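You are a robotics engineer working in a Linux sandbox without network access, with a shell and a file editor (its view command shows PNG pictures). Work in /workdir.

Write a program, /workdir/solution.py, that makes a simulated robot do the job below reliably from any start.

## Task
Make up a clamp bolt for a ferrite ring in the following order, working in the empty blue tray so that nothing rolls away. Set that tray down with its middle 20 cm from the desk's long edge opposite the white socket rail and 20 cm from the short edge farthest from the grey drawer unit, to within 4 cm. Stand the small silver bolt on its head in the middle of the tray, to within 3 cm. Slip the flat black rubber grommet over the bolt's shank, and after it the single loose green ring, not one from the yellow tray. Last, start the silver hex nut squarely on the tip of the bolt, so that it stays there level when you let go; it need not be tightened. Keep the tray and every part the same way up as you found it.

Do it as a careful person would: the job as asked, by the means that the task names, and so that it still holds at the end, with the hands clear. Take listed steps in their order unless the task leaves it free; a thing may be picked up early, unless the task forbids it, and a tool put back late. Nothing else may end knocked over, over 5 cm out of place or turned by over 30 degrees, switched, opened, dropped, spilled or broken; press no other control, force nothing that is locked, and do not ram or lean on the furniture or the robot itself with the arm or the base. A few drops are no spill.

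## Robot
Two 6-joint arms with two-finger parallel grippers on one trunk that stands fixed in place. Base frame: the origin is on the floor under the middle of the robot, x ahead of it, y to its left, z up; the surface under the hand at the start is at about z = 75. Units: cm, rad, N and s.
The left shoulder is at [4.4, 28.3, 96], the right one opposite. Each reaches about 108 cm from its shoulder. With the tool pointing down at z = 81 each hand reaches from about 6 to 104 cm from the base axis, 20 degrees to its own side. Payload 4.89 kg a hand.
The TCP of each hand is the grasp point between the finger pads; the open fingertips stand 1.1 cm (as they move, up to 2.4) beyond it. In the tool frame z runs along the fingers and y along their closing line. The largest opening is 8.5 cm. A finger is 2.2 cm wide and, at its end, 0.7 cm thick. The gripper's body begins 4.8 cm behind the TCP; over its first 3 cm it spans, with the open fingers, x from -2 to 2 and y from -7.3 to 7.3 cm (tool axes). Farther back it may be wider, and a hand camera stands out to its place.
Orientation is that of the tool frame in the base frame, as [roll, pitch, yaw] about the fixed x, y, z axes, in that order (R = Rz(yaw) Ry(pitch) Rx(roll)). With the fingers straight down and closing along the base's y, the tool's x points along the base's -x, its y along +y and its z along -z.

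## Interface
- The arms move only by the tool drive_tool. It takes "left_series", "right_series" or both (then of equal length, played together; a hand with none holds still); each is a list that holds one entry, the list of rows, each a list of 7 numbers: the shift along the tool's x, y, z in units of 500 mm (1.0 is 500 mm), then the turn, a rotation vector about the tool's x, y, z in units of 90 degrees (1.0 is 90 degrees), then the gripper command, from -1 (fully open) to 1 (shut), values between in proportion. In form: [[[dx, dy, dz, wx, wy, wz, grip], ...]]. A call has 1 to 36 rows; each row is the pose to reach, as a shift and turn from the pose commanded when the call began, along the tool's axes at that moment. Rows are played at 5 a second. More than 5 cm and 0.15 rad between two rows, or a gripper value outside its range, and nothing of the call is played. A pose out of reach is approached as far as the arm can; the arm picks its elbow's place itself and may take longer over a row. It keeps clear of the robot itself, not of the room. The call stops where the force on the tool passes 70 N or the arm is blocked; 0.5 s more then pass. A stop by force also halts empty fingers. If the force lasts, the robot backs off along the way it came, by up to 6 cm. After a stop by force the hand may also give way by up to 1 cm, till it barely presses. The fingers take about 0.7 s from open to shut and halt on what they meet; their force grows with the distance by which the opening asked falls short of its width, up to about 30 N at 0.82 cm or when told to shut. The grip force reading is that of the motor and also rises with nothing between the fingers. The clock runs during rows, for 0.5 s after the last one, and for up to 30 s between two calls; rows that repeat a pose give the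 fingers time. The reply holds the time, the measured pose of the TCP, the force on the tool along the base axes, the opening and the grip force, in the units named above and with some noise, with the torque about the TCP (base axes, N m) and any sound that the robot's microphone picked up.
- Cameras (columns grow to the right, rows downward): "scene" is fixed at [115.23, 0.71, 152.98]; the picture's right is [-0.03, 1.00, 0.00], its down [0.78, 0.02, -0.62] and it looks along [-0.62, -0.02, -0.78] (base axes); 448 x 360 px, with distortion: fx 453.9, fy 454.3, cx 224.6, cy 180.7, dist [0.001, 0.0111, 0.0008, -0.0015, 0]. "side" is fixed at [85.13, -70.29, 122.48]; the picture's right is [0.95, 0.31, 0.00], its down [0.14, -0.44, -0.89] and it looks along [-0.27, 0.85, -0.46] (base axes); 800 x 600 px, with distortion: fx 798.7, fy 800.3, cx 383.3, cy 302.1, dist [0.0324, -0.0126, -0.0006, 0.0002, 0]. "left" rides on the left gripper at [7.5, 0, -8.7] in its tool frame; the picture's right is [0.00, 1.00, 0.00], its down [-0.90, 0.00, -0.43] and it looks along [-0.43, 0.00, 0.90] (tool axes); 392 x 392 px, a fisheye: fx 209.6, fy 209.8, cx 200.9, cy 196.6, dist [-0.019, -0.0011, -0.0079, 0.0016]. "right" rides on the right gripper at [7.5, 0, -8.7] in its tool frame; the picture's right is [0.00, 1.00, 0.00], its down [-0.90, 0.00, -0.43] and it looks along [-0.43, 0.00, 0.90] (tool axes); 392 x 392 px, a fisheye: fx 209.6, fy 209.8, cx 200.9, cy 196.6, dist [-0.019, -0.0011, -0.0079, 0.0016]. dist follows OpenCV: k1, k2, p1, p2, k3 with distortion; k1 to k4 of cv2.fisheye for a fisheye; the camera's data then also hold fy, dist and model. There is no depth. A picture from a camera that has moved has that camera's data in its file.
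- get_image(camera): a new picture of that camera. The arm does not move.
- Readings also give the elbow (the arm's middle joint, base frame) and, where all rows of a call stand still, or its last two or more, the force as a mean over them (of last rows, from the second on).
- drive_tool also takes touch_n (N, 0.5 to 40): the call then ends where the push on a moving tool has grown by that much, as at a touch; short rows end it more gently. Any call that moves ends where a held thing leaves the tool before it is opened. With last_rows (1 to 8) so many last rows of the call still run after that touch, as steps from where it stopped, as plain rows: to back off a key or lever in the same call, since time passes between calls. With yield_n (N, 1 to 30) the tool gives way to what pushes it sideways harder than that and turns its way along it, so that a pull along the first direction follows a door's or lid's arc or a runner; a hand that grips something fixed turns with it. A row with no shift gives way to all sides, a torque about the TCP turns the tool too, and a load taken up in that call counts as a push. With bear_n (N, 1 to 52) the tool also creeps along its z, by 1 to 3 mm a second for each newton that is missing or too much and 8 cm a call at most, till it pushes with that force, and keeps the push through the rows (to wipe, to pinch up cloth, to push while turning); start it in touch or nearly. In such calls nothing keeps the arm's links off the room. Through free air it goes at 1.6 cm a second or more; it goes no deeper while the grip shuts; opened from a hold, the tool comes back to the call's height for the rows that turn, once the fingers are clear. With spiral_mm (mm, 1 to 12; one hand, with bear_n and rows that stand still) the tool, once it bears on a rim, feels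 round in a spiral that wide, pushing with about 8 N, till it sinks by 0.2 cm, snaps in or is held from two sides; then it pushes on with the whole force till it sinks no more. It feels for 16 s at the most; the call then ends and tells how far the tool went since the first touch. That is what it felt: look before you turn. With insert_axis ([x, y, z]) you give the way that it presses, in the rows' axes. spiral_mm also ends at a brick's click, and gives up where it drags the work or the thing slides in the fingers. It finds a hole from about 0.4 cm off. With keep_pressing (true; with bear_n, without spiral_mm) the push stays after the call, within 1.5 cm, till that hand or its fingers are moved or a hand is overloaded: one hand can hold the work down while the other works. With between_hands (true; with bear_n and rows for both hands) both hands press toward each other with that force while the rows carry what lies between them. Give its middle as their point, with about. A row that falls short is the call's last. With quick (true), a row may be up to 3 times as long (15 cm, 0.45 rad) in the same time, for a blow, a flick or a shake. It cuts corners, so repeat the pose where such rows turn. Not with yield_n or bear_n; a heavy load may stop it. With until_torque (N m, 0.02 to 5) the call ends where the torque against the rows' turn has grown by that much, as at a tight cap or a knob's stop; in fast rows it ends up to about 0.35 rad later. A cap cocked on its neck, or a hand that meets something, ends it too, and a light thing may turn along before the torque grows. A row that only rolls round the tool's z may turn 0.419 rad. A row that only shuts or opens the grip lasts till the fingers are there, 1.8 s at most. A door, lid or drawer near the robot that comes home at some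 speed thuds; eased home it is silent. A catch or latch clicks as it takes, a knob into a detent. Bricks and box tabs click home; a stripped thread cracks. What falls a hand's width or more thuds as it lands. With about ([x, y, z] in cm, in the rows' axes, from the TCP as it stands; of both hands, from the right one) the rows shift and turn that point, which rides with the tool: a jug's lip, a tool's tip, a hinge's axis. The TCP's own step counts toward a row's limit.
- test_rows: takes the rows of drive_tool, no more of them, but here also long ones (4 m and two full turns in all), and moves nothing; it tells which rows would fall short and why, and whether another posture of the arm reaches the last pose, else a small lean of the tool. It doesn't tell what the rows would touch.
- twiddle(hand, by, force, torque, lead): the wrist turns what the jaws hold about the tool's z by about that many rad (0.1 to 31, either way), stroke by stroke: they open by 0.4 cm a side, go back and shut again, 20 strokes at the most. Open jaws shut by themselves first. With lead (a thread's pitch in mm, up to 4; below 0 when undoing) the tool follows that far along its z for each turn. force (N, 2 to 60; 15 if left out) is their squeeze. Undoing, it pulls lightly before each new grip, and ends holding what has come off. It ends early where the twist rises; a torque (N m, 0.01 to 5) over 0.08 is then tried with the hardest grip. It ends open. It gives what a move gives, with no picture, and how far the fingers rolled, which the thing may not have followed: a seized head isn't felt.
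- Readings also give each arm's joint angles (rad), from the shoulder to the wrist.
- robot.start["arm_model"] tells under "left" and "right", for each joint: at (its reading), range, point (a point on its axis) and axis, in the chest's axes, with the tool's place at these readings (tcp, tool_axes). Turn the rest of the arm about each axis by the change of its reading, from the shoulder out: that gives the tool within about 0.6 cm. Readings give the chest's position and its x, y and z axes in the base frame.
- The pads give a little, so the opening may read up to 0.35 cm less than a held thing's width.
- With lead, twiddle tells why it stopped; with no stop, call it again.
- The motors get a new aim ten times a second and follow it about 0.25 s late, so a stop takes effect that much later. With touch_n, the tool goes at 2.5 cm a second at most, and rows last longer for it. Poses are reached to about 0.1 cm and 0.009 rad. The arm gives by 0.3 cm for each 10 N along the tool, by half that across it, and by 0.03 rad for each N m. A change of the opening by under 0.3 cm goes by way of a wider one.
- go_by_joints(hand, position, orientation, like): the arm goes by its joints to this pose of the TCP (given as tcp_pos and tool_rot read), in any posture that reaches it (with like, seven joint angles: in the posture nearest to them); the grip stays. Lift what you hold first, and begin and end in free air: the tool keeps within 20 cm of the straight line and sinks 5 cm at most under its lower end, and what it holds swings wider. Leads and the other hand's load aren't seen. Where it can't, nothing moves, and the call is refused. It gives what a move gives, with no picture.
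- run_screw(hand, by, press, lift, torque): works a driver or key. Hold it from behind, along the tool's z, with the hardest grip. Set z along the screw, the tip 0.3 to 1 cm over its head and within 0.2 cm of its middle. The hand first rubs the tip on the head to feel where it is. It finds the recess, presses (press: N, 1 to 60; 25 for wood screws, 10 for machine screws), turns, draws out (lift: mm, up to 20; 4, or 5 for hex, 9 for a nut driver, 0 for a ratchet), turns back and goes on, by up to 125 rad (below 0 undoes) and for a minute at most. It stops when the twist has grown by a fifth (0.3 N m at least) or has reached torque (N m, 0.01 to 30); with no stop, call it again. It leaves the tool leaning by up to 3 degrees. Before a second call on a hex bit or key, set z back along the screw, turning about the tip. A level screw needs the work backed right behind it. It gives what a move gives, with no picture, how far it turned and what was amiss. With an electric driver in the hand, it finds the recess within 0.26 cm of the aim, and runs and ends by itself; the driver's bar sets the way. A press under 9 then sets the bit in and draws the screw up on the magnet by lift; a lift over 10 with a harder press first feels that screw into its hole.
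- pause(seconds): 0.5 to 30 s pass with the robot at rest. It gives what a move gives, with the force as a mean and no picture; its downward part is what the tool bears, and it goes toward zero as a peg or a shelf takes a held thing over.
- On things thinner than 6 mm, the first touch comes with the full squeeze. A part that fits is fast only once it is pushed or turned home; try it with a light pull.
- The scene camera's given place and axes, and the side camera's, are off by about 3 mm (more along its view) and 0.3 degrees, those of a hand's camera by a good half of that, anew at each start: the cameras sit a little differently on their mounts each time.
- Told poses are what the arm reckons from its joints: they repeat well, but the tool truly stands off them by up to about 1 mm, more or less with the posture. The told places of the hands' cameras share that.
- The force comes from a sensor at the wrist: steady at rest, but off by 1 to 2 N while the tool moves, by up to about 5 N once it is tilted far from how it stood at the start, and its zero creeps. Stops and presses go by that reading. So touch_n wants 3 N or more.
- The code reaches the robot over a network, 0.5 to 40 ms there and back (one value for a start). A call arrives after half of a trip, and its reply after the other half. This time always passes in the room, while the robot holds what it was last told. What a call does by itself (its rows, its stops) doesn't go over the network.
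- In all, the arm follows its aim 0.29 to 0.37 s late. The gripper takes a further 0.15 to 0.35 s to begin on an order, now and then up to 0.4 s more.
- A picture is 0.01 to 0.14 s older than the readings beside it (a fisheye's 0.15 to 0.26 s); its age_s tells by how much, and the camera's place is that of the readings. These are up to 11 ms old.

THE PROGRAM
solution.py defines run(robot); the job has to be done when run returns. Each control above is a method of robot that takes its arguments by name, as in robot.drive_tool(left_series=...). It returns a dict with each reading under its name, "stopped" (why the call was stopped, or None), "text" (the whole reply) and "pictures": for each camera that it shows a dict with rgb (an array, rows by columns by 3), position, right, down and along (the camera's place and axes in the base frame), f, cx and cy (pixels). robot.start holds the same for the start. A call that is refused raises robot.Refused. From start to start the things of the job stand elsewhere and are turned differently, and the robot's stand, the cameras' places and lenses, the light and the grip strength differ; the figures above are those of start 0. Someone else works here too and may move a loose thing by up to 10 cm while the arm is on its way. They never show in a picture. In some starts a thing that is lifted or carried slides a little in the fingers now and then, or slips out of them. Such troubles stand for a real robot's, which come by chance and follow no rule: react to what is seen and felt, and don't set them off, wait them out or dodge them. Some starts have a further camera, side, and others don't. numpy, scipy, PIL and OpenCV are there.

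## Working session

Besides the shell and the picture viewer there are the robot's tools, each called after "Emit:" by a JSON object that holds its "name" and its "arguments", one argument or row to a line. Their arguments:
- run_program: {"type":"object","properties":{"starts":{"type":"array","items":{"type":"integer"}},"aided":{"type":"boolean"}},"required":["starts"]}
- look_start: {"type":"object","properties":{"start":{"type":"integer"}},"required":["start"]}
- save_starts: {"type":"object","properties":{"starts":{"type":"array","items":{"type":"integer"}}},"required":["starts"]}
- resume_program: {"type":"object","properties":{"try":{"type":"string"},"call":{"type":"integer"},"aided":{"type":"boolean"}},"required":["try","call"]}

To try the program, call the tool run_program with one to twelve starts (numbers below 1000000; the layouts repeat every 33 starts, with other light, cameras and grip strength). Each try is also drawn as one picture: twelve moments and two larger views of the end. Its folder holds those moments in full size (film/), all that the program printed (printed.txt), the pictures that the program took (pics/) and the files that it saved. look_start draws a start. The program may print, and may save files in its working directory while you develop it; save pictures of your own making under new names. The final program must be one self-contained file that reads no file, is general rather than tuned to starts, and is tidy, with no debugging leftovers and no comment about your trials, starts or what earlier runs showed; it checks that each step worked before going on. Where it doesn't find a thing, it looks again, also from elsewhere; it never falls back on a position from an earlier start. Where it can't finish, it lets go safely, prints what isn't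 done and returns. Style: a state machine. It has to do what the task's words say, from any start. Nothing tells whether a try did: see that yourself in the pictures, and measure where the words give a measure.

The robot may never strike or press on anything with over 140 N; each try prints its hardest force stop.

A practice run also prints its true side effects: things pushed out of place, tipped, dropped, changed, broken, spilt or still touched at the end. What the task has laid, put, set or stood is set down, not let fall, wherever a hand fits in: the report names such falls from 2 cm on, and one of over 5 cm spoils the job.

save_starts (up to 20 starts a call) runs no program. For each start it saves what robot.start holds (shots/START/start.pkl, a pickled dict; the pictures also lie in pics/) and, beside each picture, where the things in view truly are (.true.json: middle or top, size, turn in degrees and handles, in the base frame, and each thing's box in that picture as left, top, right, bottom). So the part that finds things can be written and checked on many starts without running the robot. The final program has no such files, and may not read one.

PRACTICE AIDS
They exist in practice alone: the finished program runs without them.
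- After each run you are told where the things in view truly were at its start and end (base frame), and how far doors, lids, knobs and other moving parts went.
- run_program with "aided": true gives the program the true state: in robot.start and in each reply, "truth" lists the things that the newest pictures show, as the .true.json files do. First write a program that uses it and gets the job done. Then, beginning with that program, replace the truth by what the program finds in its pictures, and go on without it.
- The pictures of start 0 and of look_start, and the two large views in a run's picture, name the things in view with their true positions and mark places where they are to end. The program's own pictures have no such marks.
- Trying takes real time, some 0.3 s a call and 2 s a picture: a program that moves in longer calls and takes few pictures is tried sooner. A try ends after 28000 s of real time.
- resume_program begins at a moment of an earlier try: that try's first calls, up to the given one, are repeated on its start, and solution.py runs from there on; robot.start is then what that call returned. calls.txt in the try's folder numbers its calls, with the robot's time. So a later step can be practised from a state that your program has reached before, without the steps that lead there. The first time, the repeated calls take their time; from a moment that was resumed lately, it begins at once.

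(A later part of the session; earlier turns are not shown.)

View /tmp/v.png

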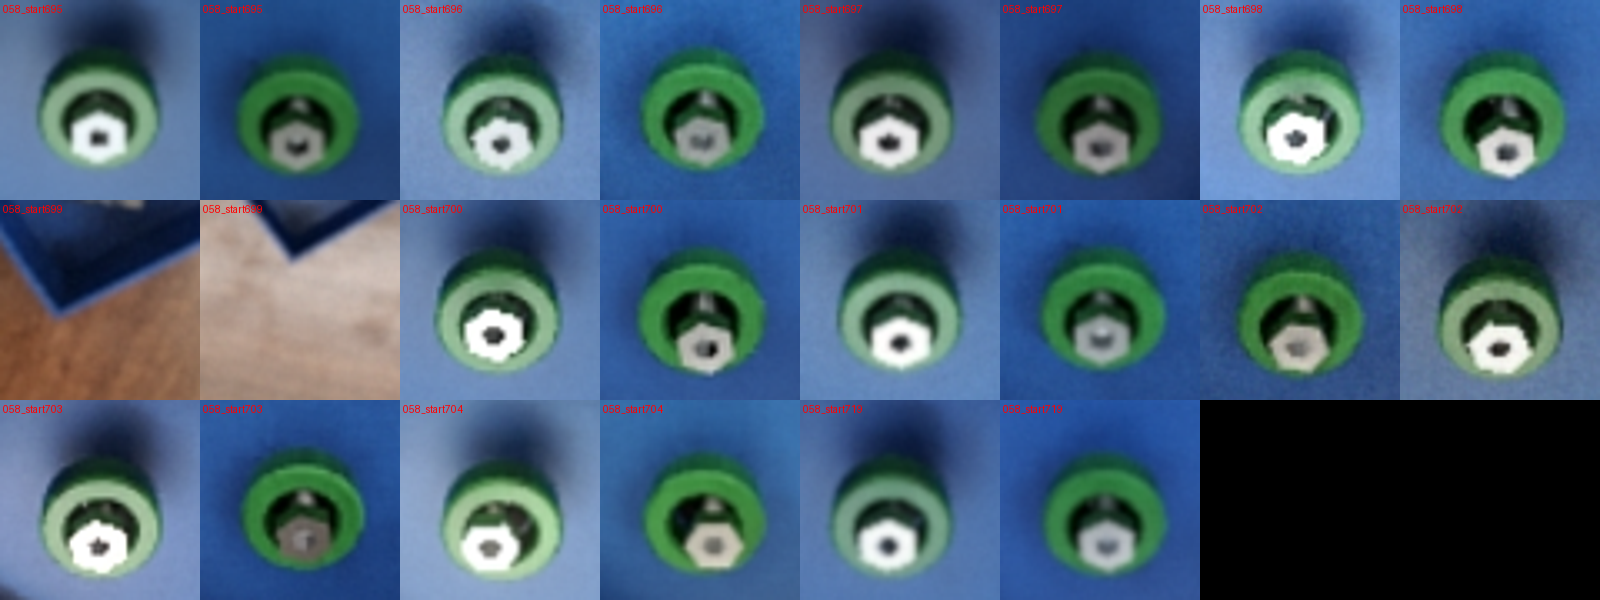

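```bash
cd /workdir; cat src/g_job.py
```

```text
HEADINGS = np.radians(np.arange(0, 360, 10))
TILTS = np.array([0.0, -0.1, 0.1, -0.2, 0.2, -0.3, 0.3, -0.4, 0.4, -0.5, 0.5, -0.6, -0.7, -0.8, -0.9])


@dataclass(frozen=True)
class Grip:
    """A way to take hold of a thing."""

    arm: Arm
    heading: float
    width: float
    tilt: float = 0.0
    along: float = 0.0  # how far the fingers stand off the thing's middle, along the heading
    turns: tuple = (0.0,)  # the hand grips once at each of these turns from the heading

    @property
    def opening(self):
        return max(self.width, 1.0) + 1.2

    def pose(self, xy, z, opening, turn=0.0):
        return Pose.gripping(xy + self.along * unit(self.heading), z, self.heading + turn, self.tilt, opening)

    def poses(self, part):
        poses = [self.pose(part.xy, part.z, self.opening, turn) for turn in self.turns]
        return [*poses, poses[0].shifted(z=6)]

    def room(self, xy, obstacles):
        """The gap between the fingers and the nearest obstacle."""
        lean, gap = TRAY_HEIGHT * np.tan(self.tilt), np.inf
        for turn in np.unique(np.linspace(min(self.turns), max(self.turns), 7)):
            along, across = (turned(obstacles - xy, -self.heading - turn) - [self.along, 0]).T
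            past = np.maximum(along - max(-lean, 0), -along - max(lean, 0)) - FINGER_HALF
            aside = np.maximum(np.abs(across) - self.opening / 2 - FINGER_THICK, self.width / 2 - np.abs(across))
            gap = np.hypot(np.maximum(past, 0), np.maximum(aside, 0)).min(initial=gap)
        return gap

    def hindrance(self, xy, obstacles):
        """How much obstacles are in the way of the fingers and of the camera."""
        along, across = turned(obstacles - xy, -self.heading).T
        hidden = np.any((along > -2.2) & (along < 0) & (np.abs(across) < 0.8))
        room = self.room(xy, obstacles)
        return 2 * max(1.2 - room, 0) ** 2 + 3 * (room < 0.12) + hidden


def ways_to_grip(part):
    """The headings at which a part can be gripped, each with the width that the pads meet."""
    width = GRIPS[part.kind][0]
    if part.kind == "fallen bolt":
        return [(part.yaw + k * np.pi / 2, 2.05 if k % 2 else width) for k in range(4)]
    if part.kind == "fallen grommet":
        return [(part.yaw + way * np.pi / 2, width) for way in (1, -1)]
    if part.kind == "nut":  # flats first; a nut that is gripped askew turns itself square
        return [(part.yaw + (k + 0.5) * np.pi / 3, width) for k in range(6)]
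    return [(heading, width) for heading in HEADINGS]


def tray_walls(tray):
    steps = np.linspace(-1, 1, 41)
    return tray.place((TRAY_HALF - TRAY_SKIN / 2) * [p for s in steps for p in ((s, -1), (s, 1), (-1, s), (1, s))])


def without_tray(view, tray):
    return view.without(np.vstack([at(tray_walls(tray), DESK_Z + rise) for rise in (0, TRAY_HEIGHT)]))


@dataclass(frozen=True)
class Hold:
    """Something in the fingers."""

    kind: str
    offset: np.ndarray  # the middle of its foot, in the tool frame
    turn: float = 0.0  # its yaw from the hand's heading


class State(Enum):
    FIND_DESK = auto()
    SURVEY = auto()
    SET_TRAY = auto()
    STAND_BOLT = auto()
    ADD_GROMMET = auto()
    ADD_RING = auto()
    START_NUT = auto()
    TAKE_OFF_NUT = auto()
    INSPECT = auto()
    LET_GO = auto()
    DONE = auto()
    GIVE_UP = auto()


MIDDLE = [(0.0, 0.0)]
ASIDE = [(way * x, 0.0) for way in (-1, 1) for x in (3.7, 3.9, 4.1, 4.3)]  # places in the tray beside the stack
BUILD = [State.STAND_BOLT, State.ADD_GROMMET, State.ADD_RING, State.START_NUT, State.DONE]


class Job:
    """The state machine. Each state's method returns the next state; a Setback leads to LET_GO."""

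    TRIES = 20  # of each state
    SCANS = 15  # of the whole desk

    def __init__(self, robot):
        self.arms = [Arm(robot, "right"), Arm(robot, "left")]
        self.arm = None  # the one at work
        self.tries = Counter()
        self.scans = 0
        self.corner = None
        self.tray = None  # while it stands at its goal
        self.tray_leads = []
        self.spots = []
        self.whereabouts = {}  # where each kind of part was last seen or left
        self.dead_ends = {kind: [] for kind in SEATS}  # where each was looked for in vain
        self.stack = []
        self.fitter = None  # the arm that builds the stack
        self.axis = None  # the bolt's place
        self.hold = None
        self.misses = []  # poses in which something didn't work
        self.mishaps = []  # places where something may have been dropped or knocked over

    def run(self):
        handlers = {
            State.FIND_DESK: self.find_desk,
            State.SURVEY: self.survey,
            State.SET_TRAY: self.set_tray,
            State.STAND_BOLT: self.stand_bolt,
            State.ADD_GROMMET: lambda: self.mount("grommet"),
            State.ADD_RING: lambda: self.mount("ring"),
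            State.START_NUT: lambda: self.mount("nut"),
            State.TAKE_OFF_NUT: self.take_off_nut,
            State.INSPECT: self.inspect,
            State.LET_GO: self.let_go,
        }
        state = State.FIND_DESK
        while state in handlers:
            self.tries[state] += 1
            tries = self.TRIES * (5 if state in (State.INSPECT, State.LET_GO) else 1)
            if self.tries[state] > tries or self.scans > self.SCANS:
                print(f"Giving up at {state.name}.")
                state = State.GIVE_UP
                break
            try:
                state = handlers[state]()
            except Setback as setback:
                print(f"{state.name}: {setback}")
                state = State.LET_GO
        self.finish(state)

    # Places

    def on_desk(self, xy):
        local = self.corner.local(xy)
        return np.all((local > 0) & (local < DESK_SIZE), -1)

    def in_tray(self, xy, inset=0.3):
        return np.all(np.abs(self.tray.local(xy)) < TRAY_HALF - inset, -1)

    def level(self, xy):
        return TRAY_FLOOR if self.tray and self.in_tray(xy, 0.0) else DESK_Z

    def within_reach(self, xy):
        return min(apart(xy, arm.base[:2]) for arm in self.arms) < 108

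    def fixtures(self):
        """The outlines of the tray and of the stack."""
        return np.vstack([tray_walls(self.tray), *(part.corners[:, :2] for part in self.stack)])

    def use(self, arm):
        if arm is not self.arm:
            for other in [self.arm] if self.arm else self.arms:
                if other is not arm:
                    other.park()
            self.arm = arm

    def easiest(self, options, needed=True):
        """Of options (cost, arm, poses, result), the result of the cheapest whose poses are all within reach.
        What hasn't worked from one side is rather tried from another."""
        best, choice = np.inf if needed else LAST_RESORT - 10, None
        for cost, arm, poses, result in options:
            cost += 0.1 * (arm is not self.arm)
            if cost < best:
                heading, xy = poses[0].heading, poses[0].pos[:2]
                cost += max(arm.strain(p) for p in poses) + 0.02 * abs(wrap(heading - arm.pose.heading))
                missed = [miss.heading for miss in self.misses if apart(xy, miss.pos[:2]) < 5]
                cost += 0.25 * sum(abs(wrap(heading - h)) < 0.6 for h in missed)
                if cost < best:
                    best, choice = cost, result
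        if needed and choice is None:
            raise Setback("no hand can get at it")
        return choice

    # Looking

    def look_at(self, xy, distance, slants, headings=HEADINGS):
        """A picture in which this place is at one of these slants from the way that the fingers point."""
        def options():
            for tilt, slant, heading, arm in product(TILTS, slants, headings, self.arms):
                ray = np.array([-np.sin(slant), 0, np.cos(slant)])
                pose = Pose.putting(arm.camera + distance * ray, at(xy, DESK_Z), heading, tilt)
                ray = pose.axes @ ray  # the hand draws back along it if it would be too low
                pose = replace(pose, pos=pose.pos + ray / ray[2] * max(CLEAR_Z - pose.pos[2], 0))
                yield abs(tilt) + 0.7 * max(tilt, 0) + 0.3 * (slant < 0), arm, [pose], (arm, pose)

        arm, pose = self.easiest(options())
        self.use(arm)
        arm.travel(pose)
        return arm.look()

    def look_closely(self, xy):
        """A picture that shows a place a little from the side, and not from behind the tray's wall or the stack."""
        near = [point - xy for point in self.fixtures() if apart(point, xy) < 2.5]
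        if near:
            return self.look_at(xy, 17, [0.35], np.arctan2(*np.mean(near, 0)[::-1]) + np.linspace(-0.5, 0.5, 5))
        return self.look_at(xy, 17, [0.35, -0.27])

    def uncluttered(self, view, z, loose=None):
        """A view of loose parts on this level, with the tray or the stack painted over."""
        if z == DESK_Z:
            return without_tray(view, self.tray)
        return view.without(np.vstack([part.corners for part in self.stack]), loose) if self.stack else view

    def spots_in(self, view):
        """The spots in a view, and the obstacles on the desk."""
        if not self.tray:
            return find_spots(view, self.on_desk)
        outside, obstacles = find_spots(self.uncluttered(view, DESK_Z), self.on_desk)
        inside, _ = find_spots(self.uncluttered(view, TRAY_FLOOR), self.in_tray)
        spots = [s for s in outside if not self.in_tray(s.xy)] + [replace(s, colour=None) for s in inside]
        return spots, obstacles[~self.in_tray(obstacles, -2.5)]  # the tray's shadow is no obstacle

    def scan(self, shift=0.0):
        """Look over all of the desk that is within reach."""
        self.spots, self.tray_leads = [], []
        self.scans += 1
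        for row, across in enumerate(np.arange(12.0, DESK_SIZE[0], 20) + shift):
            for along in (np.arange(12.0, DESK_SIZE[1], 21) + shift)[::-1 if row % 2 else 1]:
                xy = self.corner.place([across, along])
                if self.within_reach(xy):
                    view = self.look_at(xy, 28, [0.15])
                    self.spots += self.spots_in(view)[0]
                    self.tray_leads += [(area, frame.xy) for area, frame, _ in blue_patches(view)
                                        if 20 < area < 200 and self.on_desk(frame.xy)]

    def leads(self, kind, least):
        """Places to look for a part: where it was last, and then the clearest spots of its colour."""
        tried = [self.whereabouts[kind]] if kind in self.whereabouts else []
        yield from tried
        for _ in range(7):
            spots = [s for s in self.spots if s.colour in (COLOURS[kind], None) and self.within_reach(s.xy)
                     and all(apart(s.xy, xy) > 1.2 for xy in tried)]
            scores = [(s.weight / 100 + sum(sorted(t.weight for t in spots if apart(s.xy, t.xy) < 1.3)[-2:]) / 2)
                      * 0.7 ** sum(apart(s.xy, xy) < 1.5 for xy in self.dead_ends[kind]) for s in spots]
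            if max(scores, default=0.0) < least:
                return
            tried.append(spots[np.argmax(scores)].xy)
            yield tried[-1]

    def recognise(self, view, xy, z, sought):
        """The part at a spot. The one that is sought may have fallen over, where it has been handled."""
        kinds = ["spacer", *list(SEATS)[len(self.stack):]] if z == DESK_Z else [sought]
        handled = z == TRAY_FLOOR or any(apart(xy, place) < 15 for place in self.mishaps)
        part = identify(view, xy, z, kinds + ["fallen bolt"] * (handled and sought == "bolt"))
        if not part and handled and sought == "grommet":
            return identify(view, xy, z, ["fallen grommet"])
        return part

    def locate(self, kind):
        """The loose part of this kind and the obstacles around it, from a close look."""
        for least, shift in ((0.55, 0.0), (0.3, 9.0), (0.05, None)):
            for xy in self.leads(kind, least):
                view = self.look_closely(xy)
                spots, obstacles = self.spots_in(view)
                self.spots = [s for s in self.spots if apart(s.xy, xy) > 2.5]
                self.spots += [replace(s, weight=1.5 * s.weight) for s in spots if apart(s.xy, xy) < 13]
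                seed = min((s.xy for s in spots if apart(s.xy, xy) < 2.0), key=lambda p: apart(p, xy), default=xy)
                z = self.level(seed)
                part = self.recognise(self.uncluttered(view, z, Part(kind, seed, z)), seed, z, kind)
                if part and name_of(part.kind) == kind and all(apart(part.xy, p.xy) > 0.7 for p in self.stack):
                    self.whereabouts[kind] = part.xy
                    distances = np.linalg.norm(obstacles - part.xy, axis=1)
                    size = np.linalg.norm(part.corners[:, :2] - part.xy, axis=1).max()
                    obstacles = obstacles[(distances > size + 1.2) & (distances < 9) & (z == DESK_Z)]
                    return part, np.vstack([obstacles, self.fixtures()])
                self.misses.append(self.arm.pose)
                self.dead_ends[kind].append(xy)
            if shift is not None:
                self.scan(shift)
        raise Setback(f"the {kind} is nowhere to be seen")

    def locate_tray(self):
        for shift in (9.0, None):
            for _, xy in sorted(self.tray_leads, key=lambda lead: -lead[0])[:3]:
                for _ in range(2):
                    view = self.look_at(xy, 25, [0.1])
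                    tray, patches = find_tray(view), blue_patches(view)
                    if tray:
                        self.tray_leads = [(np.inf, tray.xy)]
                        return tray, view
                    self.misses.append(self.arm.pose)
                    xy = patches[0][1].xy if patches else xy
            if shift is not None:
                self.scan(shift)
        raise Setback("the tray is nowhere to be seen")

    def measure(self, part):
        """Where a loose part, or the bolt of the stack, stands now, by a new picture from where the hand is."""
        view = self.arm.look()
        if self.stack and part is self.stack[0]:
            parts = self.stack
        else:
            view, parts = self.uncluttered(view, part.z, part), [part]
        found = refine(view, search(view, parts, 0.7))[0]
        turned_away = part.fallen and abs(wrap(found.yaw - part.yaw, np.pi)) > 0.5
        if turned_away or found.match < (0.4 if colour_suits(view, found) else 0.7):
            raise Setback(f"the {part.kind} is no longer where it was")
        return found

    def opposite_views(self, xy, headings):
        """Two pictures of a place from opposite sides, so that the camera's error cancels."""
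        place, arm = at(xy, DESK_Z + 5.2), self.fitter
        heading = self.easiest((0, arm, [Pose(place, h), Pose(place, h + np.pi)], h) for h in headings)
        self.use(arm)
        arm.travel(Pose(place, heading))
        first = arm.look()
        arm.move(Pose(place, heading + np.pi))
< truncated lines 324-334 >
...ny() else 1.0) * at(parallax / 2, 0) @ arm.axes
            if stack:
                return stack
        return []

    # Handling

    def any_grip(self, part, obstacles):
        """The easiest grip on a part, with upright fingers if they reach that far."""
        stances = [(tilt, 0.0) for tilt in TILTS] + [(0.0, way * d) for way in (-1, 1) for d in (0.35, 0.6, 0.85)]
        ways, fixtures = ways_to_grip(part), self.fixtures()
        if self.in_tray(part.xy, -2.0) and not self.in_tray(part.xy, 2.0):  # the fingers may have to follow a wall
            square = self.tray.yaw + np.arange(4) * np.pi / 2
            ways += {(s, width) for s, (heading, width) in product(square, ways) if abs(wrap(s - heading)) < 0.55}
        grips = (Grip(arm, heading, width, tilt, along)
                 for (tilt, along), (heading, width), arm in product(stances, ways, self.arms))
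        return self.easiest(
            (0.7 * (g.tilt != 0) + abs(g.tilt) + max(g.tilt, 0) + 1.5 * g.along**2 + 0.3 * g.width
             + g.hindrance(part.xy, obstacles), g.arm, g.poses(part), g)
            for g in grips if g.room(part.xy, fixtures) > 0.1)

    def centring_grip(self, part, obstacles):
        """Upright grips of the fitter from different sides, which leave a part right between the fingers.
        None where they are out of reach or have no room."""
        grips = (Grip(self.fitter, heading, width, turns=tuple(way * np.radians(GRIP_TURNS[part.kind])))
                 for (heading, width), way in product(ways_to_grip(part), (1, -1)))
        return self.easiest(((g.hindrance(part.xy, obstacles), g.arm, g.poses(part), g) for g in grips
                             if g.room(part.xy, obstacles) > 0.2 and g.arm.can_roll(g.poses(part))), needed=False)

    def raising_grip(self, bolt):
        """The slanting grip on the shank of a bolt that lies in the tray, or None if there is no room for it."""
        grips = (Grip(arm, bolt.yaw, GRIPS["bolt"][0], TILT_LIMITS[0], 0.3) for arm in self.arms)
        return self.easiest(((0, g.arm, g.poses(bolt), g) for g in grips
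                             if bolt.z == TRAY_FLOOR and g.room(bolt.xy, self.fixtures()) > 0.8), needed=False)

    def pick(self, part, grip, height=None):
        """Grip a part where it stands, with the fingertips this high above its foot. Returns its place."""
        arm, height = grip.arm, height or GRIPS[part.kind][1]
        self.use(arm)
        arm.travel(grip.pose(part.xy, part.z + HOVER, grip.opening), grip.opening + 2.5)
        xy = self.measure(part).xy
        pose = grip.pose(xy, part.z, grip.opening)
        arm.asked = grip.opening
        arm.move(pose.shifted(z=2.6))
        ground = arm.lower(pose.pos[2])
        if ground is None or ground > 0.3:
            raise Setback(f"the fingers did not get down beside the {part.kind}")
        for turn in grip.turns:
            if arm.load:
                arm.release(grip.opening - grip.width)
            pose = grip.pose(xy, part.z + ground + height, grip.width, turn)
            arm.move(pose.shifted(z=0.3))
            arm.move(pose)
            if not arm.close(grip.width):
                self.whereabouts.pop(name_of(part.kind), None)
                raise Setback(f"the fingers closed on {arm.opening:.2f} cm, not on the {part.kind}")
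            offset = arm.in_hand(at(xy, part.z + ground)) * [1, 0, 1]
            xy = (arm.tcp + arm.axes @ offset)[:2]
        self.spots = [s for s in self.spots if apart(s.xy, part.xy) > 2.0]
        self.hold = Hold(part.kind, offset, part.yaw - arm.pose.heading)
        return xy

    def carry(self, xy, heading, tilt):
        """Lift the load just clear of the tray's rim and take it slowly to above a place.
        It enters the tray squarely and far from the corners, where it could not be got at if it fell."""
        arm, hold = self.arm, self.hold
        self.whereabouts[name_of(hold.kind)] = xy
        pose = Pose.putting(hold.offset, at(xy, DESK_Z + GRIPS[hold.kind][2]), heading, tilt)
        arm.move(arm.pose.shifted(z=max(pose.pos[2] - arm.pose.pos[2], 0.3)), 0.8)
        via = []
        if self.tray and not self.in_tray(arm.tcp[:2], 0.0):
            start, end = self.tray.local(arm.tcp[:2]), self.tray.local(xy)
            beyond = np.abs(start) - TRAY_HALF
            gate = np.where(beyond == beyond.max(), np.sign(start) * (TRAY_HALF + 2.5), end)
            via = [pose.shifted(self.tray.place(gate) - xy)]
        arm.move(pose, 1.2, [p for p in via if arm.strain(p) < LAST_RESORT])

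    def lower_load(self, z):
        """Lower the load onto a level. Returns how far above that it came to bear."""
        arm = self.arm
        touch = arm.lower(z - (arm.axes @ self.hold.offset)[2])
        if touch is None:
            raise Setback(f"nothing bears the {self.hold.kind}")
        return touch

    def leave(self):
        self.arm.release()
        self.hold = None
        self.arm.move(self.arm.pose.shifted(z=HOVER), 1.0)

    def put_in_tray(self, places, headings=HEADINGS, tilt=None):
        """Set the load down on the tray's floor, at whichever place leaves most room."""
        arm, hold, obstacles = self.arm, self.hold, self.fixtures()
        tilt = arm.pose.tilt if tilt is None else tilt

        def options():
            for xy, heading in product(self.tray.place(places), headings):
                pose = Pose.putting(hold.offset, at(xy, TRAY_FLOOR), heading, tilt)
                room = Grip(arm, heading, arm.opening, tilt, -hold.offset[0] * np.cos(tilt)).room(xy, obstacles)
                cost = 2 * max(1.2 - room, 0) ** 2 - np.linalg.norm(obstacles - xy, axis=1).min()
                yield cost + 0.1 * apart(xy, arm.tcp[:2]), arm, [pose, pose.shifted(z=HOVER)], (xy, heading)

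        xy, heading = self.easiest(options())
        self.carry(xy, heading, tilt)
        self.lower_load(TRAY_FLOOR)
        self.leave()
        if hold.kind == "bolt":
            self.stack, self.axis = [Part("bolt", xy, TRAY_FLOOR)], xy

    def lay_flat(self, part, obstacles):
        """Lay down a part that has landed on its edge, by letting it go while it leans far over."""
        self.pick(part, self.any_grip(part, obstacles))
        self.put_in_tray(ASIDE, tilt=TILT_LIMITS[0])
        print(f"The {name_of(part.kind)} had landed on its edge. Its sides look alike, so it may be upside down now.")

    def centre_bolt(self):
        """Let the fingers centre the bolt, which tells its place more exactly than the camera can."""
        bolt = self.stack[0]
        grip = self.centring_grip(bolt, tray_walls(self.tray))
        if not grip:
            raise Setback("there is no room around the bolt")
        self.axis = self.pick(bolt, grip, 0.2 + SEATS[list(SEATS)[len(self.stack)]])
        self.stack = [replace(part, xy=self.axis) for part in self.stack]
        self.leave()

    # States

    def find_desk(self):
        for xy in ((50, -8), (45, 5), (45, -22), (62, -5), (35, -8)):
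            self.corner = find_corner(self.look_at(xy, 29, [0.15], [0.0]))
            if self.corner:
                return State.SURVEY
        raise Setback("the desk's corner is nowhere to be seen")

    def survey(self):
        self.scan()
        return State.SET_TRAY

    def set_tray(self):
        goal, (width, height, _) = self.corner.place(TRAY_GOAL), GRIPS["tray"]
        goal_view = self.look_at(goal, 24, [0.1])
        tray, view = self.locate_tray()
        obstacles = np.vstack([find_spots(without_tray(v, tray), self.on_desk)[1] for v in (goal_view, view)])
        obstacles = obstacles[np.any(np.abs(tray.local(obstacles)) > TRAY_HALF + 1.5, -1)]

        def grips():
            for tilt, side, along, flip, arm in product(TILTS, range(4), (0, -3, 3), (0, np.pi), self.arms):
                outward, wall = unit(side * np.pi / 2), side * np.pi / 2 + np.pi / 2
                xy = tray.place(outward * (TRAY_HALF - TRAY_SKIN / 2) + along * unit(wall))
                grip = Grip(arm, tray.yaw + wall + flip, width, tilt)
                pose = grip.pose(xy, DESK_Z + height, width)
                cost = abs(tilt) + 0.15 * apart(xy, tray.xy) + 2 * max(1.2 - grip.room(xy, obstacles), 0) ** 2
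                yield cost, arm, [pose, pose.shifted(z=6)], (arm, pose)

        arm, pose = self.easiest(grips())
        offset = (at(tray.xy, DESK_Z) - pose.pos) @ pose.axes

        def places():
            near = obstacles[np.linalg.norm(obstacles - goal, axis=1) < 15]
            for shift, turn in product([(0, 0)] + [r * unit(a) for r in (1.1, 2.2) for a in HEADINGS[::3]], HEADINGS):
                place = Frame(goal + shift, tray.yaw + turn)
                room = np.linalg.norm(np.maximum(np.abs(place.local(near)) - TRAY_HALF, 0), axis=1).min(initial=9)
                there = Pose.putting(offset, at(place.xy, DESK_Z), pose.heading + turn, pose.tilt)
                if room > 0.3:
                    cost = 0.2 * np.hypot(*shift) + 0.2 * max(3.5 - room, 0) ** 2
                    yield cost, arm, [there, there.shifted(z=6)], (place.xy, there.heading)

        xy, heading = self.easiest(places())
        self.use(arm)
        arm.travel(pose.shifted(z=2.5), 2.2)
        if not tray_is_there(arm.look(), tray):
            raise Setback("the tray is no longer where it was")
        if arm.lower(pose.pos[2], 0.0) is not None:
            raise Setback("the fingers did not get down astride the tray's wall")
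        if not arm.close(width):
            raise Setback("the fingers missed the tray's wall")
        self.hold = Hold("tray", offset)
        self.tray_leads = [(np.inf, xy), (200, (tray.xy + xy) / 2), (199, tray.xy)]
        self.carry(xy, heading, pose.tilt)
        self.lower_load(DESK_Z)
        self.leave()
        return State.INSPECT

    def stand_bolt(self):
        """Stand the bolt in the middle of the tray. A fallen one is laid there first, and then raised."""
        bolt, obstacles = self.locate("bolt")
        raising = bolt.fallen and self.raising_grip(bolt)
        xy = self.pick(bolt, raising or self.any_grip(bolt, obstacles))
        if not bolt.fallen:
            self.put_in_tray(MIDDLE)
        elif raising:
            self.hold = Hold("bolt", self.arm.in_hand(at(xy - unit(bolt.yaw), bolt.z + 0.5)))
            self.put_in_tray(MIDDLE, tilt=TILT_LIMITS[1])
        else:
            laid = replace(bolt, xy=self.tray.xy, z=TRAY_FLOOR)
            self.put_in_tray(MIDDLE, [h for h in HEADINGS if all(
                self.raising_grip(replace(laid, yaw=h + self.hold.turn + error)) for error in (-0.2, 0.2))])
        return State.INSPECT

    def mount(self, kind):
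        """Put a part onto the bolt. One that can't be centred where it lies is brought to a clear place first."""
        part, obstacles = self.locate(kind)
        if part.fallen:
            self.lay_flat(part, obstacles)
            return State.INSPECT
        grip = self.centring_grip(part, obstacles)
        if not grip or apart(part.xy, self.axis) < 3.4:
            self.pick(part, self.any_grip(part, obstacles))
            self.put_in_tray(ASIDE)
            return State.INSPECT
        if kind != "nut":
            self.centre_bolt()
        self.pick(part, grip)
        arm, offset, over_tip = self.arm, self.hold.offset, at(self.axis, TRAY_FLOOR + SEATS["nut"] + 0.35)
        pose = self.easiest((0, arm, [p], p) for p in (Pose.putting(offset, over_tip, heading) for heading in HEADINGS))
        self.carry(self.axis, pose.heading, 0.0)
        arm.settle(pose, offset)
        if not -0.25 < self.lower_load(TRAY_FLOOR + SEATS[kind]) < 0.8 * SHAPES[kind][0].top:
            raise Setback(f"the {kind} did not come down onto its seat")
        self.leave()
        return State.INSPECT

    def take_off_nut(self):
        """Lift off a nut that doesn't sit squarely, for another try."""
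        nut, arm = self.stack.pop(), self.fitter
        grips = (Grip(arm, heading, width) for heading, width in ways_to_grip(nut))
        grip = self.easiest((abs(turned(nut.xy - self.axis, -g.heading)[1]), arm, g.poses(nut), g) for g in grips)
        pose = grip.pose(nut.xy, nut.z + 0.08, grip.width)
        arm.travel(pose.shifted(z=1.0), grip.opening)
        if arm.lower(pose.pos[2], 0.0) is not None or not arm.close(grip.width):
            self.stack.append(nut)
            raise Setback("the fingers missed the nut")
        self.hold = Hold("nut", arm.in_hand(at(nut.xy, nut.z)) * [1, 0, 1])
        self.put_in_tray(ASIDE)
        return State.INSPECT

    def inspect(self):
        """See how far the job has come."""
        self.tray = None
        tray, view = self.locate_tray()
        if apart(self.corner.local(tray.xy), TRAY_GOAL) > 2.7:
            return State.SET_TRAY
        self.tray = tray
        self.fitter = self.fitter or min(self.arms, key=lambda arm: apart(arm.base[:2], tray.xy))
        if not self.stack:
            return State.STAND_BOLT
        before, self.stack = self.stack, self.find_stack(view)
        count = len(self.stack)
        if count == 4:  # the nut hides the bolt, which is where it was last seen unless the ring has moved too
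            nut, shift = self.stack[3], self.stack[2].xy - before[:3][-1].xy
            self.axis = before[0].xy + shift * (np.linalg.norm(shift) > 0.25)
            self.stack[0] = replace(before[0], xy=self.axis)
            return State.DONE if nut.match > 0.5 and apart(nut.xy, self.axis) < 0.2 else State.TAKE_OFF_NUT
        if count:  # the camera overrules the fingers only where the two clearly differ
            shift = self.stack[0].xy - self.axis
            self.axis = self.axis + shift * np.interp(np.linalg.norm(shift), [0.12, 0.2], [0.2, 1.0])
        if count == 1 and apart(self.axis, tray.xy) > 1.2:
            self.stack = []
            self.whereabouts["bolt"] = self.axis
        return BUILD[len(self.stack)]

    def let_go(self):
        """Set down whatever is held, clear of the stack, and take the hand away."""
        arm, hold = self.arm, self.hold
        self.misses.append(arm.pose)
        if arm.tcp[2] < CLEAR_Z - 1:
            self.mishaps.append(arm.tcp[:2])
        if hold and not arm.load:
            self.whereabouts[name_of(hold.kind)] = arm.tcp[:2]
        elif hold and self.stack and hold.kind in list(SEATS)[1:]:
            self.put_in_tray(ASIDE)
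            return State.INSPECT
        elif hold:
            arm.lower(DESK_Z + 2.0)
        self.leave()
        return State.INSPECT if self.corner else State.FIND_DESK

    def finish(self, state):
        try:
            if self.arm.load:
                self.arm.lower(DESK_Z + 2.0)
                self.leave()
            self.arm.park()
        except Setback as setback:
            print(f"The hand could not be taken away: {setback}")
        if state is not State.DONE:
            print("Not done:", ", ".join(["tray", *SEATS][min(len(self.stack), 3) + 1 if self.tray else 0:]))


def run(robot):
    Job(robot).run()
```

```bash
cd /workdir; cat src/a_head.py; cat src/f_arm.py; sed -n 322,338p src/g_job.py
```

```text
"""Make up a clamp bolt in the blue tray: tray, bolt, grommet, ferrite ring, nut.

Things are found with the hand cameras by fitting their known shapes to the pictures.
Lengths are in cm and angles in rad, in the robot's base frame.
"""
from collections import Counter
from copy import copy
from dataclasses import dataclass, replace
from enum import Enum, auto
from itertools import product

import cv2
import numpy as np
from numpy.lib.stride_tricks import sliding_window_view
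from scipy.optimize import least_squares
from scipy.spatial.transform import Rotation

DESK_Z = 75.0
DESK_SIZE = np.array([80.0, 160.0])
TRAY_GOAL = np.array([20.0, 20.0])  # from the desk's corner away from the rail and the drawers
TRAY_HALF = np.array([7.5, 5.5])
TRAY_HEIGHT = 2.2
TRAY_SKIN = 0.2
TRAY_FLOOR = DESK_Z + TRAY_SKIN

FULL_OPENING = 8.5
FINGER_HALF = 1.1
FINGER_THICK = 1.3  # at the height of the tray's rim
HOVER = 3.4  # this far above the ground the fingers clear the tray's rim and the stack
CLEAR_Z = DESK_Z + 8.0  # with the TCP this high the open fingers clear the equipment within reach
LAST_RESORT = 100.0  # the cost of a pose that an arm barely reaches
TILT_LIMITS = -0.95, 0.5  # how far a hand can lean with its fingertips on the ground


@dataclass(frozen=True)
class Prism:
    """An upright piece of a part: round, six-sided, or a box that spans a stretch along the part's yaw."""

    sides: int
    radius: float  # half its width
    hole: float
    foot: float
    top: float
    span: tuple = (0.0, 0.0)
    dull: bool = False  # its faces can't be told from each other, or from those of the part's other pieces

    def corners(self, yaw):
        around = 1.16 * self.radius * unit(yaw + np.arange(12) * np.pi / 6).T
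        if self.sides == 4:
            around = turned(list(product(self.span, (-self.radius, self.radius))), yaw)
        return np.vstack([at(around, self.foot), at(around, self.top)])

    def outside(self, xy, yaw):
        """How far these points are outside its wall."""
        if self.sides == 0:
            return np.hypot(xy[..., 0], xy[..., 1]) - self.radius
        if self.sides == 4:
            along, across = (xy @ np.float32(unit(yaw + a)) for a in (0, np.pi / 2))
            return np.maximum(np.maximum(self.span[0] - along, along - self.span[1]), np.abs(across) - self.radius)
        return np.max([np.abs(xy @ np.float32(unit(yaw + (k + 0.5) * np.pi / 3))) for k in range(3)], 0) - self.radius


SHAPES = {
    "bolt": (Prism(6, 0.5, 0.0, 0.0, 0.4), Prism(0, 0.3, 0.0, 0.4, 2.0)),
    "grommet": (Prism(0, 0.8, 0.41, 0.0, 0.5),),
    "ring": (Prism(0, 1.13, 0.73, 0.0, 1.0),),
    "nut": (Prism(6, 0.5, 0.26, 0.0, 0.5),),
    "spacer": (Prism(6, 0.4, 0.18, 0.0, 1.0),),
    "fallen bolt": (Prism(4, 0.52, 0.0, 0.25, 0.75, (-1.0, -0.6)), Prism(4, 0.33, 0.0, 0.75, 0.98, (-0.95, -0.55)),
                    Prism(4, 0.29, 0.0, 0.25, 0.5, (-0.6, 1.0)), Prism(4, 0.15, 0.0, 0.5, 0.66, (-0.6, 1.0))),
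    "fallen grommet": tuple(Prism(4, 0.25, 0.0, 0.8 - rise, 0.8 + rise, (-half, half), dull=True)  # on its edge
                            for rise, half in ((0.3, 0.78), (0.58, 0.62), (0.78, 0.35))),
}
COLOURS = {"bolt": "silver", "grommet": "black", "ring": "green", "nut": "silver"}
LEAST_MATCH = {"bolt": 0.63, "grommet": 0.45, "ring": 0.45, "nut": 0.63, "spacer": 0.45,
               "fallen bolt": 0.7, "fallen grommet": 0.45}
# How each is handled: (width between the pads, height of the fingertips above its foot, height of carrying).
GRIPS = {
    "tray": (0.2, 0.8, 3.0),
    "bolt": (0.58, 0.6, 3.3),
    "grommet": (1.56, 0.12, 2.7),
    "ring": (2.35, 0.3, 3.0),
    "nut": (1.02, 0.12, 2.7),
    "fallen bolt": (1.08, 0.08, 2.9),
    "fallen grommet": (1.58, 0.12, 3.7),
}
# The turns of the hand, in degrees, at which a part is gripped one after the other to centre it.
GRIP_TURNS = {"bolt": (0, 90), "grommet": (0, 90, 0), "ring": (0,), "nut": (0, 60, 120)}
# The finished stack from the bottom up, with the height of each foot above the tray's floor.
SEATS = {"bolt": 0.0, "grommet": 0.4, "ring": 0.9, "nut": 2.0}
LEAST_GAIN = 0.18  # a part is on the stack if it explains this share of what the stack without it leaves unexplained


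class Setback(Exception):
    """A step did not work."""


def name_of(kind):
    return kind.split()[-1]


def wrap(angle, period=2 * np.pi):
    return (angle + period / 2) % period - period / 2


def unit(angle):
    return np.array([np.cos(angle), np.sin(angle)])


def turned(xy, angle):
    c, s = unit(angle)
    return np.asarray(xy) @ np.array([[c, s], [-s, c]])


def at(xy, z):
    xy = np.asarray(xy, float)
    return np.concatenate([xy, np.full(xy.shape[:-1] + (1,), z)], -1)


def apart(a, b):
    return float(np.linalg.norm(np.subtract(a, b)))


def fingertip(opening):
    """How far the fingers reach beyond the TCP."""
    return np.interp(opening, [2.3, 3.5, 5.0, FULL_OPENING], [2.42, 2.32, 2.11, 1.1])


@dataclass(frozen=True)
class Pose:
    """The fingers point down and close across the heading; a tilt leans them along the heading."""

    pos: np.ndarray
    heading: float
    tilt: float = 0.0

    @property
    def axes(self):
        (c, s), (ct, st) = unit(self.heading), unit(self.tilt)
        return np.array([[-ct * c, -s, st * c], [-ct * s, c, st * s], [-st, 0.0, -ct]])

    def shifted(self, xy=(0.0, 0.0), z=0.0):
        return replace(self, pos=self.pos + at(xy, z))

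    @staticmethod
    def putting(offset, place, heading, tilt=0.0):
        """The pose that puts a point, given in the tool frame, at a place."""
        return Pose(place - Pose(place, heading, tilt).axes @ offset, heading, tilt)

    @staticmethod
    def gripping(xy, z, heading, tilt, opening):
        """The pose that has the fingers around xy with their lowest, rounded, corner at z."""
        radius, side = 0.4, np.clip(tilt / 0.1, -1, 1)
        pose = Pose.putting([0.45 * side, 0, fingertip(opening) - radius], at(xy, z + radius), heading, tilt)
        return pose.shifted(z=(FINGER_HALF - radius - 0.45) * abs(np.sin(tilt)))


def turn_between(axes, other):
    return Rotation.from_matrix(axes.T @ other).as_rotvec()


class Arm:
    """One arm with its gripper and its camera."""

    def __init__(self, robot, name):
        self.robot, self.name = robot, name
        model, chest = robot.start["arm_model"][name], np.array(robot.start["chest position"])
        point, axis = np.array(model["point"]), np.array(model["axis"])
        self.base = chest + point[0]
        self.length = sum(np.linalg.norm(np.cross(point[b] - point[a], axis[1])) for a, b in ((1, 3), (3, 4)))
        self.sidestep = (point[5] - point[0]) @ axis[1]
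        self.link = abs((point[6] - point[5]) @ axis[5])
        self.hand = abs((model["tcp"] - point[5]) @ axis[6])
        self.asked = FULL_OPENING
        self.load = None  # the opening on the thing that is held
        self.bias = np.zeros(3)  # how far off its camera is told to be, in the tool frame
        self.read(robot.start)
        self.camera = self.in_hand(robot.start["pictures"][name]["position"])

    def read(self, reply, place=None, frame=None):
        """The arm scatters about its aim. Rows count from that aim, so the pose follows the readings only in part."""
        self.tcp = np.array(reply[f"{self.name}_tcp_pos"], float)
        self.axes = Rotation.from_euler("xyz", reply[f"{self.name}_tool_rot"]).as_matrix()
        self.opening = reply[f"{self.name}_width"]
        if place is None or reply["stopped"] or apart(place, self.tcp) > 0.2:
            place, frame = self.tcp, self.axes
        self.frame = frame = frame @ Rotation.from_rotvec(0.3 * turn_between(frame, self.axes)).as_matrix()
        heading, tilt = np.arctan2(-frame[0, 1], frame[1, 1]), np.arctan2(-frame[2, 0], -frame[2, 2])
        self.pose = Pose(place + 0.3 * (self.tcp - place), heading, tilt)

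    def in_hand(self, point):
        return (point - self.tcp) @ self.axes

    def wrist(self, pose):
        return pose.pos - self.hand * pose.axes[:, 2] - self.base

    def bearing(self, wrist):
        """The heading of the plane in which the arm bends."""
        return np.arctan2(wrist[1], wrist[0]) - np.arcsin(np.clip(self.sidestep / np.hypot(*wrist[:2]), -1, 1))

    def strain(self, pose):
        """How awkward a pose is for this arm: infinite if out of reach."""
        wrist, axes = self.wrist(pose), pose.axes
        c, s = unit(self.bearing(wrist))
        x, y, z = axes[:, 2]
        link = np.array([-z * c, -z * s, x * c + y * s])
        link /= np.linalg.norm(link)
        stretch = apart(wrist, self.link * link + self.sidestep * np.array([-s, c, 0])) / self.length
        roll = abs(np.arctan2(axes[:, 1] @ link, -axes[:, 0] @ link))
        excess = max((stretch - 0.97) / 0.02, (roll - 2.8) / 0.12)  # 1 at the very end of the reach or of the roll
        if stretch < 0.3 or excess > 1:
            return np.inf
        return 0.5 * stretch + 0.03 * roll + (LAST_RESORT + 3 * excess) * (excess > 0)

    def can_roll(self, poses):
        """Whether the wrist gets from each of these headings to the next by the short way."""
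        rolls = [wrap(p.heading - self.bearing(self.wrist(p))) for p in poses]
        return max(np.abs(rolls)) < 2.7 and np.all(np.abs(np.diff(rolls)) < np.pi)

    def path(self, ends, step):
        """Poses from one end to the other. The wrist goes straight and never rolls through its limit."""
        wrists = [self.wrist(p) for p in ends]
        rolls = [wrap(p.heading - self.bearing(w)) for p, w in zip(ends, wrists)]
        turn = abs(rolls[1] + self.bearing(wrists[1]) - rolls[0] - self.bearing(wrists[0]))
        lean = abs(ends[1].tilt - ends[0].tilt)
        length = apart(*wrists) + self.hand * (lean + turn * max(abs(p.tilt) for p in ends))
        count = int(np.ceil(max(length / step, (np.hypot(turn, lean) + 0.3 * apart(*wrists) / 50) / 0.13, 1)))
        first, last = ([*w[:2], p.pos[2], r, p.tilt] for w, p, r in zip(wrists, ends, rolls))
        poses = []
        for *wrist, z, roll, tilt in np.linspace(first, last, count + 1)[1:]:
            heading = self.bearing(wrist) + roll
            poses.append(Pose(at(self.base[:2] + wrist + self.hand * np.sin(tilt) * unit(heading), z), heading, tilt))
        return poses

    def drive(self, places, frames=None, openings=None, **options):
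        """Play these rows in one call; tells why the robot stopped it, if it did."""
        frames = frames or [self.frame] * len(places)
        openings = [self.asked] * len(places) if openings is None else openings
        self.asked = openings[-1]
        rows = np.array([
            [*(place - self.pose.pos) @ self.frame / 50, *turn_between(self.frame, frame) / (np.pi / 2),
             1 - 2 * opening / FULL_OPENING]
            for place, frame, opening in zip(places, frames, openings)]).tolist()
        try:
            reply = self.robot.drive_tool(**{f"{self.name}_series": [rows]}, **options)
        except self.robot.Refused as refusal:
            raise Setback(f"the move was refused: {refusal}") from refusal
        self.read(reply, places[-1], frames[-1])
        lost = "left the tool" in str(reply["stopped"])
        if self.load and (lost or self.opening < self.load - min(0.25, 0.6 * self.load)):
            self.load = None
            raise Setback("the load slipped out of the fingers")
        return reply["stopped"]

    def move(self, goal, step=4.5, via=()):
        poses = [pose for ends in zip([self.pose, *via], [*via, goal]) for pose in self.path(ends, step)]
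        for stretch in np.array_split(poses, np.ceil(len(poses) / 33)):
            rows = [*stretch, *[stretch[-1]] * 3]
            stopped = self.drive([p.pos for p in rows], [p.axes for p in rows])
            if stopped or apart(self.pose.pos, rows[-1].pos) > 1.0:
                raise Setback(f"the {self.name} arm did not get there: {stopped or 'out of reach'}")

    def travel(self, goal, opening=FULL_OPENING):
        """Take the empty hand somewhere, well above the things on the desk."""
        if self.pose.pos[2] < CLEAR_Z - 0.3:
            self.move(self.pose.shifted(z=CLEAR_Z + 1 - self.pose.pos[2]))
        self.asked = opening
        if goal.pos[2] < CLEAR_Z - 0.3:
            self.move(goal.shifted(z=CLEAR_Z + 1 - goal.pos[2]))
        self.move(goal)

    def settle(self, goal, offset):
        """Come down to a pose again and again till a point of the load, given in the tool frame, is right in place."""
        for attempt in range(8):
            if attempt:
                self.move(goal.shifted(z=0.3))
            self.move(goal)
            if apart((self.tcp + self.axes @ offset)[:2], (goal.pos + goal.axes @ offset)[:2]) < 0.03:
                return

    def lower(self, z, beyond=0.6):
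        """Go slowly straight down to a height, and a little beyond, till something is touched.
        Returns how far above that height the touch was, or None if there was none."""
        height = np.inf
        for _ in range(4):
            depth = self.pose.pos[2] - z + beyond
            depths = np.linspace(0, depth, int(np.clip(depth / 0.06, 1, 36)) + 1)[1:]
            if not self.drive([self.pose.shifted(z=-d).pos for d in depths], touch_n=4):
                return None
            before, height = height, self.tcp[2] - z
            if height < 0.2 or before - height < 0.1:
                break
        return height

    def close(self, width):
        """Grip a thing of about this width; tells whether that is what the fingers met.
        They close by small steps, as a light part would jump and sit askew if they struck it."""
        steps = np.arange(max(width - 0.6, 0.0), self.asked - 0.3, 0.33)[::-1]
        openings = np.append(np.repeat(steps, 4), [steps[-1]] * 4)[-36:]
        self.drive([self.pose.pos] * len(openings), openings=openings)
        self.load = self.opening if max(width - 0.15, 0.1) < self.opening < width + 0.15 else None
        return self.load is not None

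    def release(self, gap=1.0):
        self.asked, self.load = min(self.opening + gap, FULL_OPENING), None
        self.drive([self.pose.pos] * 7)

    def park(self):
        self.travel(Pose(np.array([45.0, 1.25 * self.base[1], DESK_Z + 23]), 0.0))

    def look(self):
        picture = self.robot.get_image(camera=self.name)["pictures"][self.name]
        return View(picture, self.tcp, self.axes, self.opening, self.bias)


        first = arm.look()
        arm.move(Pose(place, heading + np.pi))
        return first, arm.look()

    def find_stack(self, view):
        """The stack as it stands now. It is looked for where it was, and then at each spot in the tray."""
        arm, ahead = self.fitter, np.cos(2 * HEADINGS) > 0.7
        others = [s.xy for s in find_spots(view, self.in_tray)[0] if apart(s.xy, self.axis) > 1.0]
        places = [self.axis, *sorted(others, key=lambda xy: apart(xy, self.axis))[:3]]
        for headings, xy in product((HEADINGS[ahead], HEADINGS[ahead] + np.pi / 2), places):
            stack, parallax = read_stack(self.opposite_views(xy, headings), xy, 0.8 if arm.bias.any() else 1.3)
            if 0 < len(stack) < 3:
                arm.bias = arm.bias + (0.5 if arm.bias.any() else 1.0) * at(parallax / 2, 0) @ arm.axes
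            if stack:
                return stack
        return []
```

```bash
cd /workdir; ls runs/058_start699 | head -20; cat runs/058_start699/printed.txt | uniq -c; sed -n 128,175p runs/058_start699/calls.txt | cut -c1-170; ls runs/058_start699/pics | tail -60 | tr '\n' ' '; cat dev/x70.py; cat build.sh
```

```text
calls.txt
film
film.png
pics
printed.txt
solution.py
      3 STAND_BOLT: the load slipped out of the fingers
     16 STAND_BOLT: no hand can get at it
      1 Giving up at STAND_BOLT.
      1 Not done: bolt, grommet, ring, nut
128 332.4 s drive_tool
129 334.9 s drive_tool
130 336.9 s drive_tool
131 338.4 s drive_tool
132 340.0 s drive_tool
133 340.0 s get_image
134 342.1 s drive_tool
135 342.1 s get_image
136 346.8 s drive_tool
137 351.6 s drive_tool
138 356.2 s drive_tool
139 357.7 s drive_tool
140 357.7 s get_image
141 359.6 s drive_tool
142 366.6 s drive_tool
143 368.0 s drive_tool
144 369.4 s drive_tool
145 381.1 s drive_tool
146 383.3 s drive_tool
147 386.8 s drive_tool
148 389.3 s drive_tool
149 391.3 s drive_tool
150 394.4 s drive_tool
151 394.4 s get_image
152 397.3 s drive_tool
153 397.3 s get_image
154 400.9 s drive_tool
155 400.9 s get_image
156 406.1 s drive_tool
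157 406.1 s get_image
158 409.3 s drive_tool
159 409.3 s get_image
160 413.2 s drive_tool
161 413.2 s get_image
162 416.2 s drive_tool
163 418.2 s drive_tool
164 421.1 s drive_tool
165 421.1 s get_image
166 425.4 s drive_tool
167 425.4 s get_image
168 428.4 s drive_tool
169 430.4 s drive_tool
170 434.3 s drive_tool
171 434.3 s get_image
172 437.4 s drive_tool
173 437.4 s get_image
174 440.4 s drive_tool
175 442.4 s drive_tool
378_right.json 378_right.png 380_right.json 380_right.png 383_right.json 383_right.png 385_right.json 385_right.png 387_right.json 387_right.png 392_right.json 392_right.png 394_right.json 394_right.png 398_right.json 398_right.png 400_right.json 400_right.png 402_right.json 402_right.png 405_left.json 405_left.png 407_left.json 407_left.png 409_left.json 409_left.png 411_left.json 411_left.png 414_left.json 414_left.png 417_right.json 417_right.png 419_right.json 419_right.png 421_right.json 421_right.png 424_right.json 424_right.png 426_right.json 426_right.png 428_right.json 428_right.png 432_right.json 432_right.png 436_left.json 436_left.png 440_left.json 440_left.png 442_left.json 442_left.png 446_left.json 446_left.png 448_left.json 448_left.png 452_left.json 452_left.png 454_left.json 454_left.png 459_left.json 459_left.png # resume after a slip of the grommet: the job's knowledge is set up from the truth
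def _setup(self):
    rb=self.arms[0].robot
    rep=rb.r.get_image(camera='scene'); _upd(rep)
    c=np.array([116.7,17.7])
    def tr(k): return np.array(_T[k]['centre'][:2])
    self.corner=Frame(c-turned(DESK_SIZE/2,-np.pi/4),-np.pi/4)
    self.tray_leads=[(160,tr('tray'))]; self.axis=tr('bolt'); self.stack=[Part('bolt',self.axis,TRAY_FLOOR)]
    self.mishaps=[tr('grommet')+[-3,0]]
    self.spots=[Spot(tr(k)+.3,COLOURS[k],1.) for k in ('grommet','ring','nut') if k in _T]
    self.picked_at=np.array([89.2,1.5]); return State.INSPECT
Job.find_desk=_setup
_pit=Job.put_in_tray
def _pit2(self,*a,**k):
    _pit(self,*a,**k); _print('put',_tr()); Job.mount=lambda s,k: State.GIVE_UP
Job.put_in_tray=_pit2
_run3=run
def run(robot):
    robot.start['pictures']={n:robot.get_image(camera=n)['pictures'][n] for n in ('left','right')}
    _run3(robot)
_lf=Job.lay_flat
def _lf2(self,*a):
    Job.mount=lambda s,k: State.GIVE_UP
    _lf(self,*a)
Job.lay_flat=_lf2
#!/bin/sh
cd /workdir
if [ "$1" = final ]; then cat src/*.py > solution.py; else cat src/*.py dev/rec.py $2 > solution.py; fi
python -m py_compile solution.py && wc -l solution.py
```

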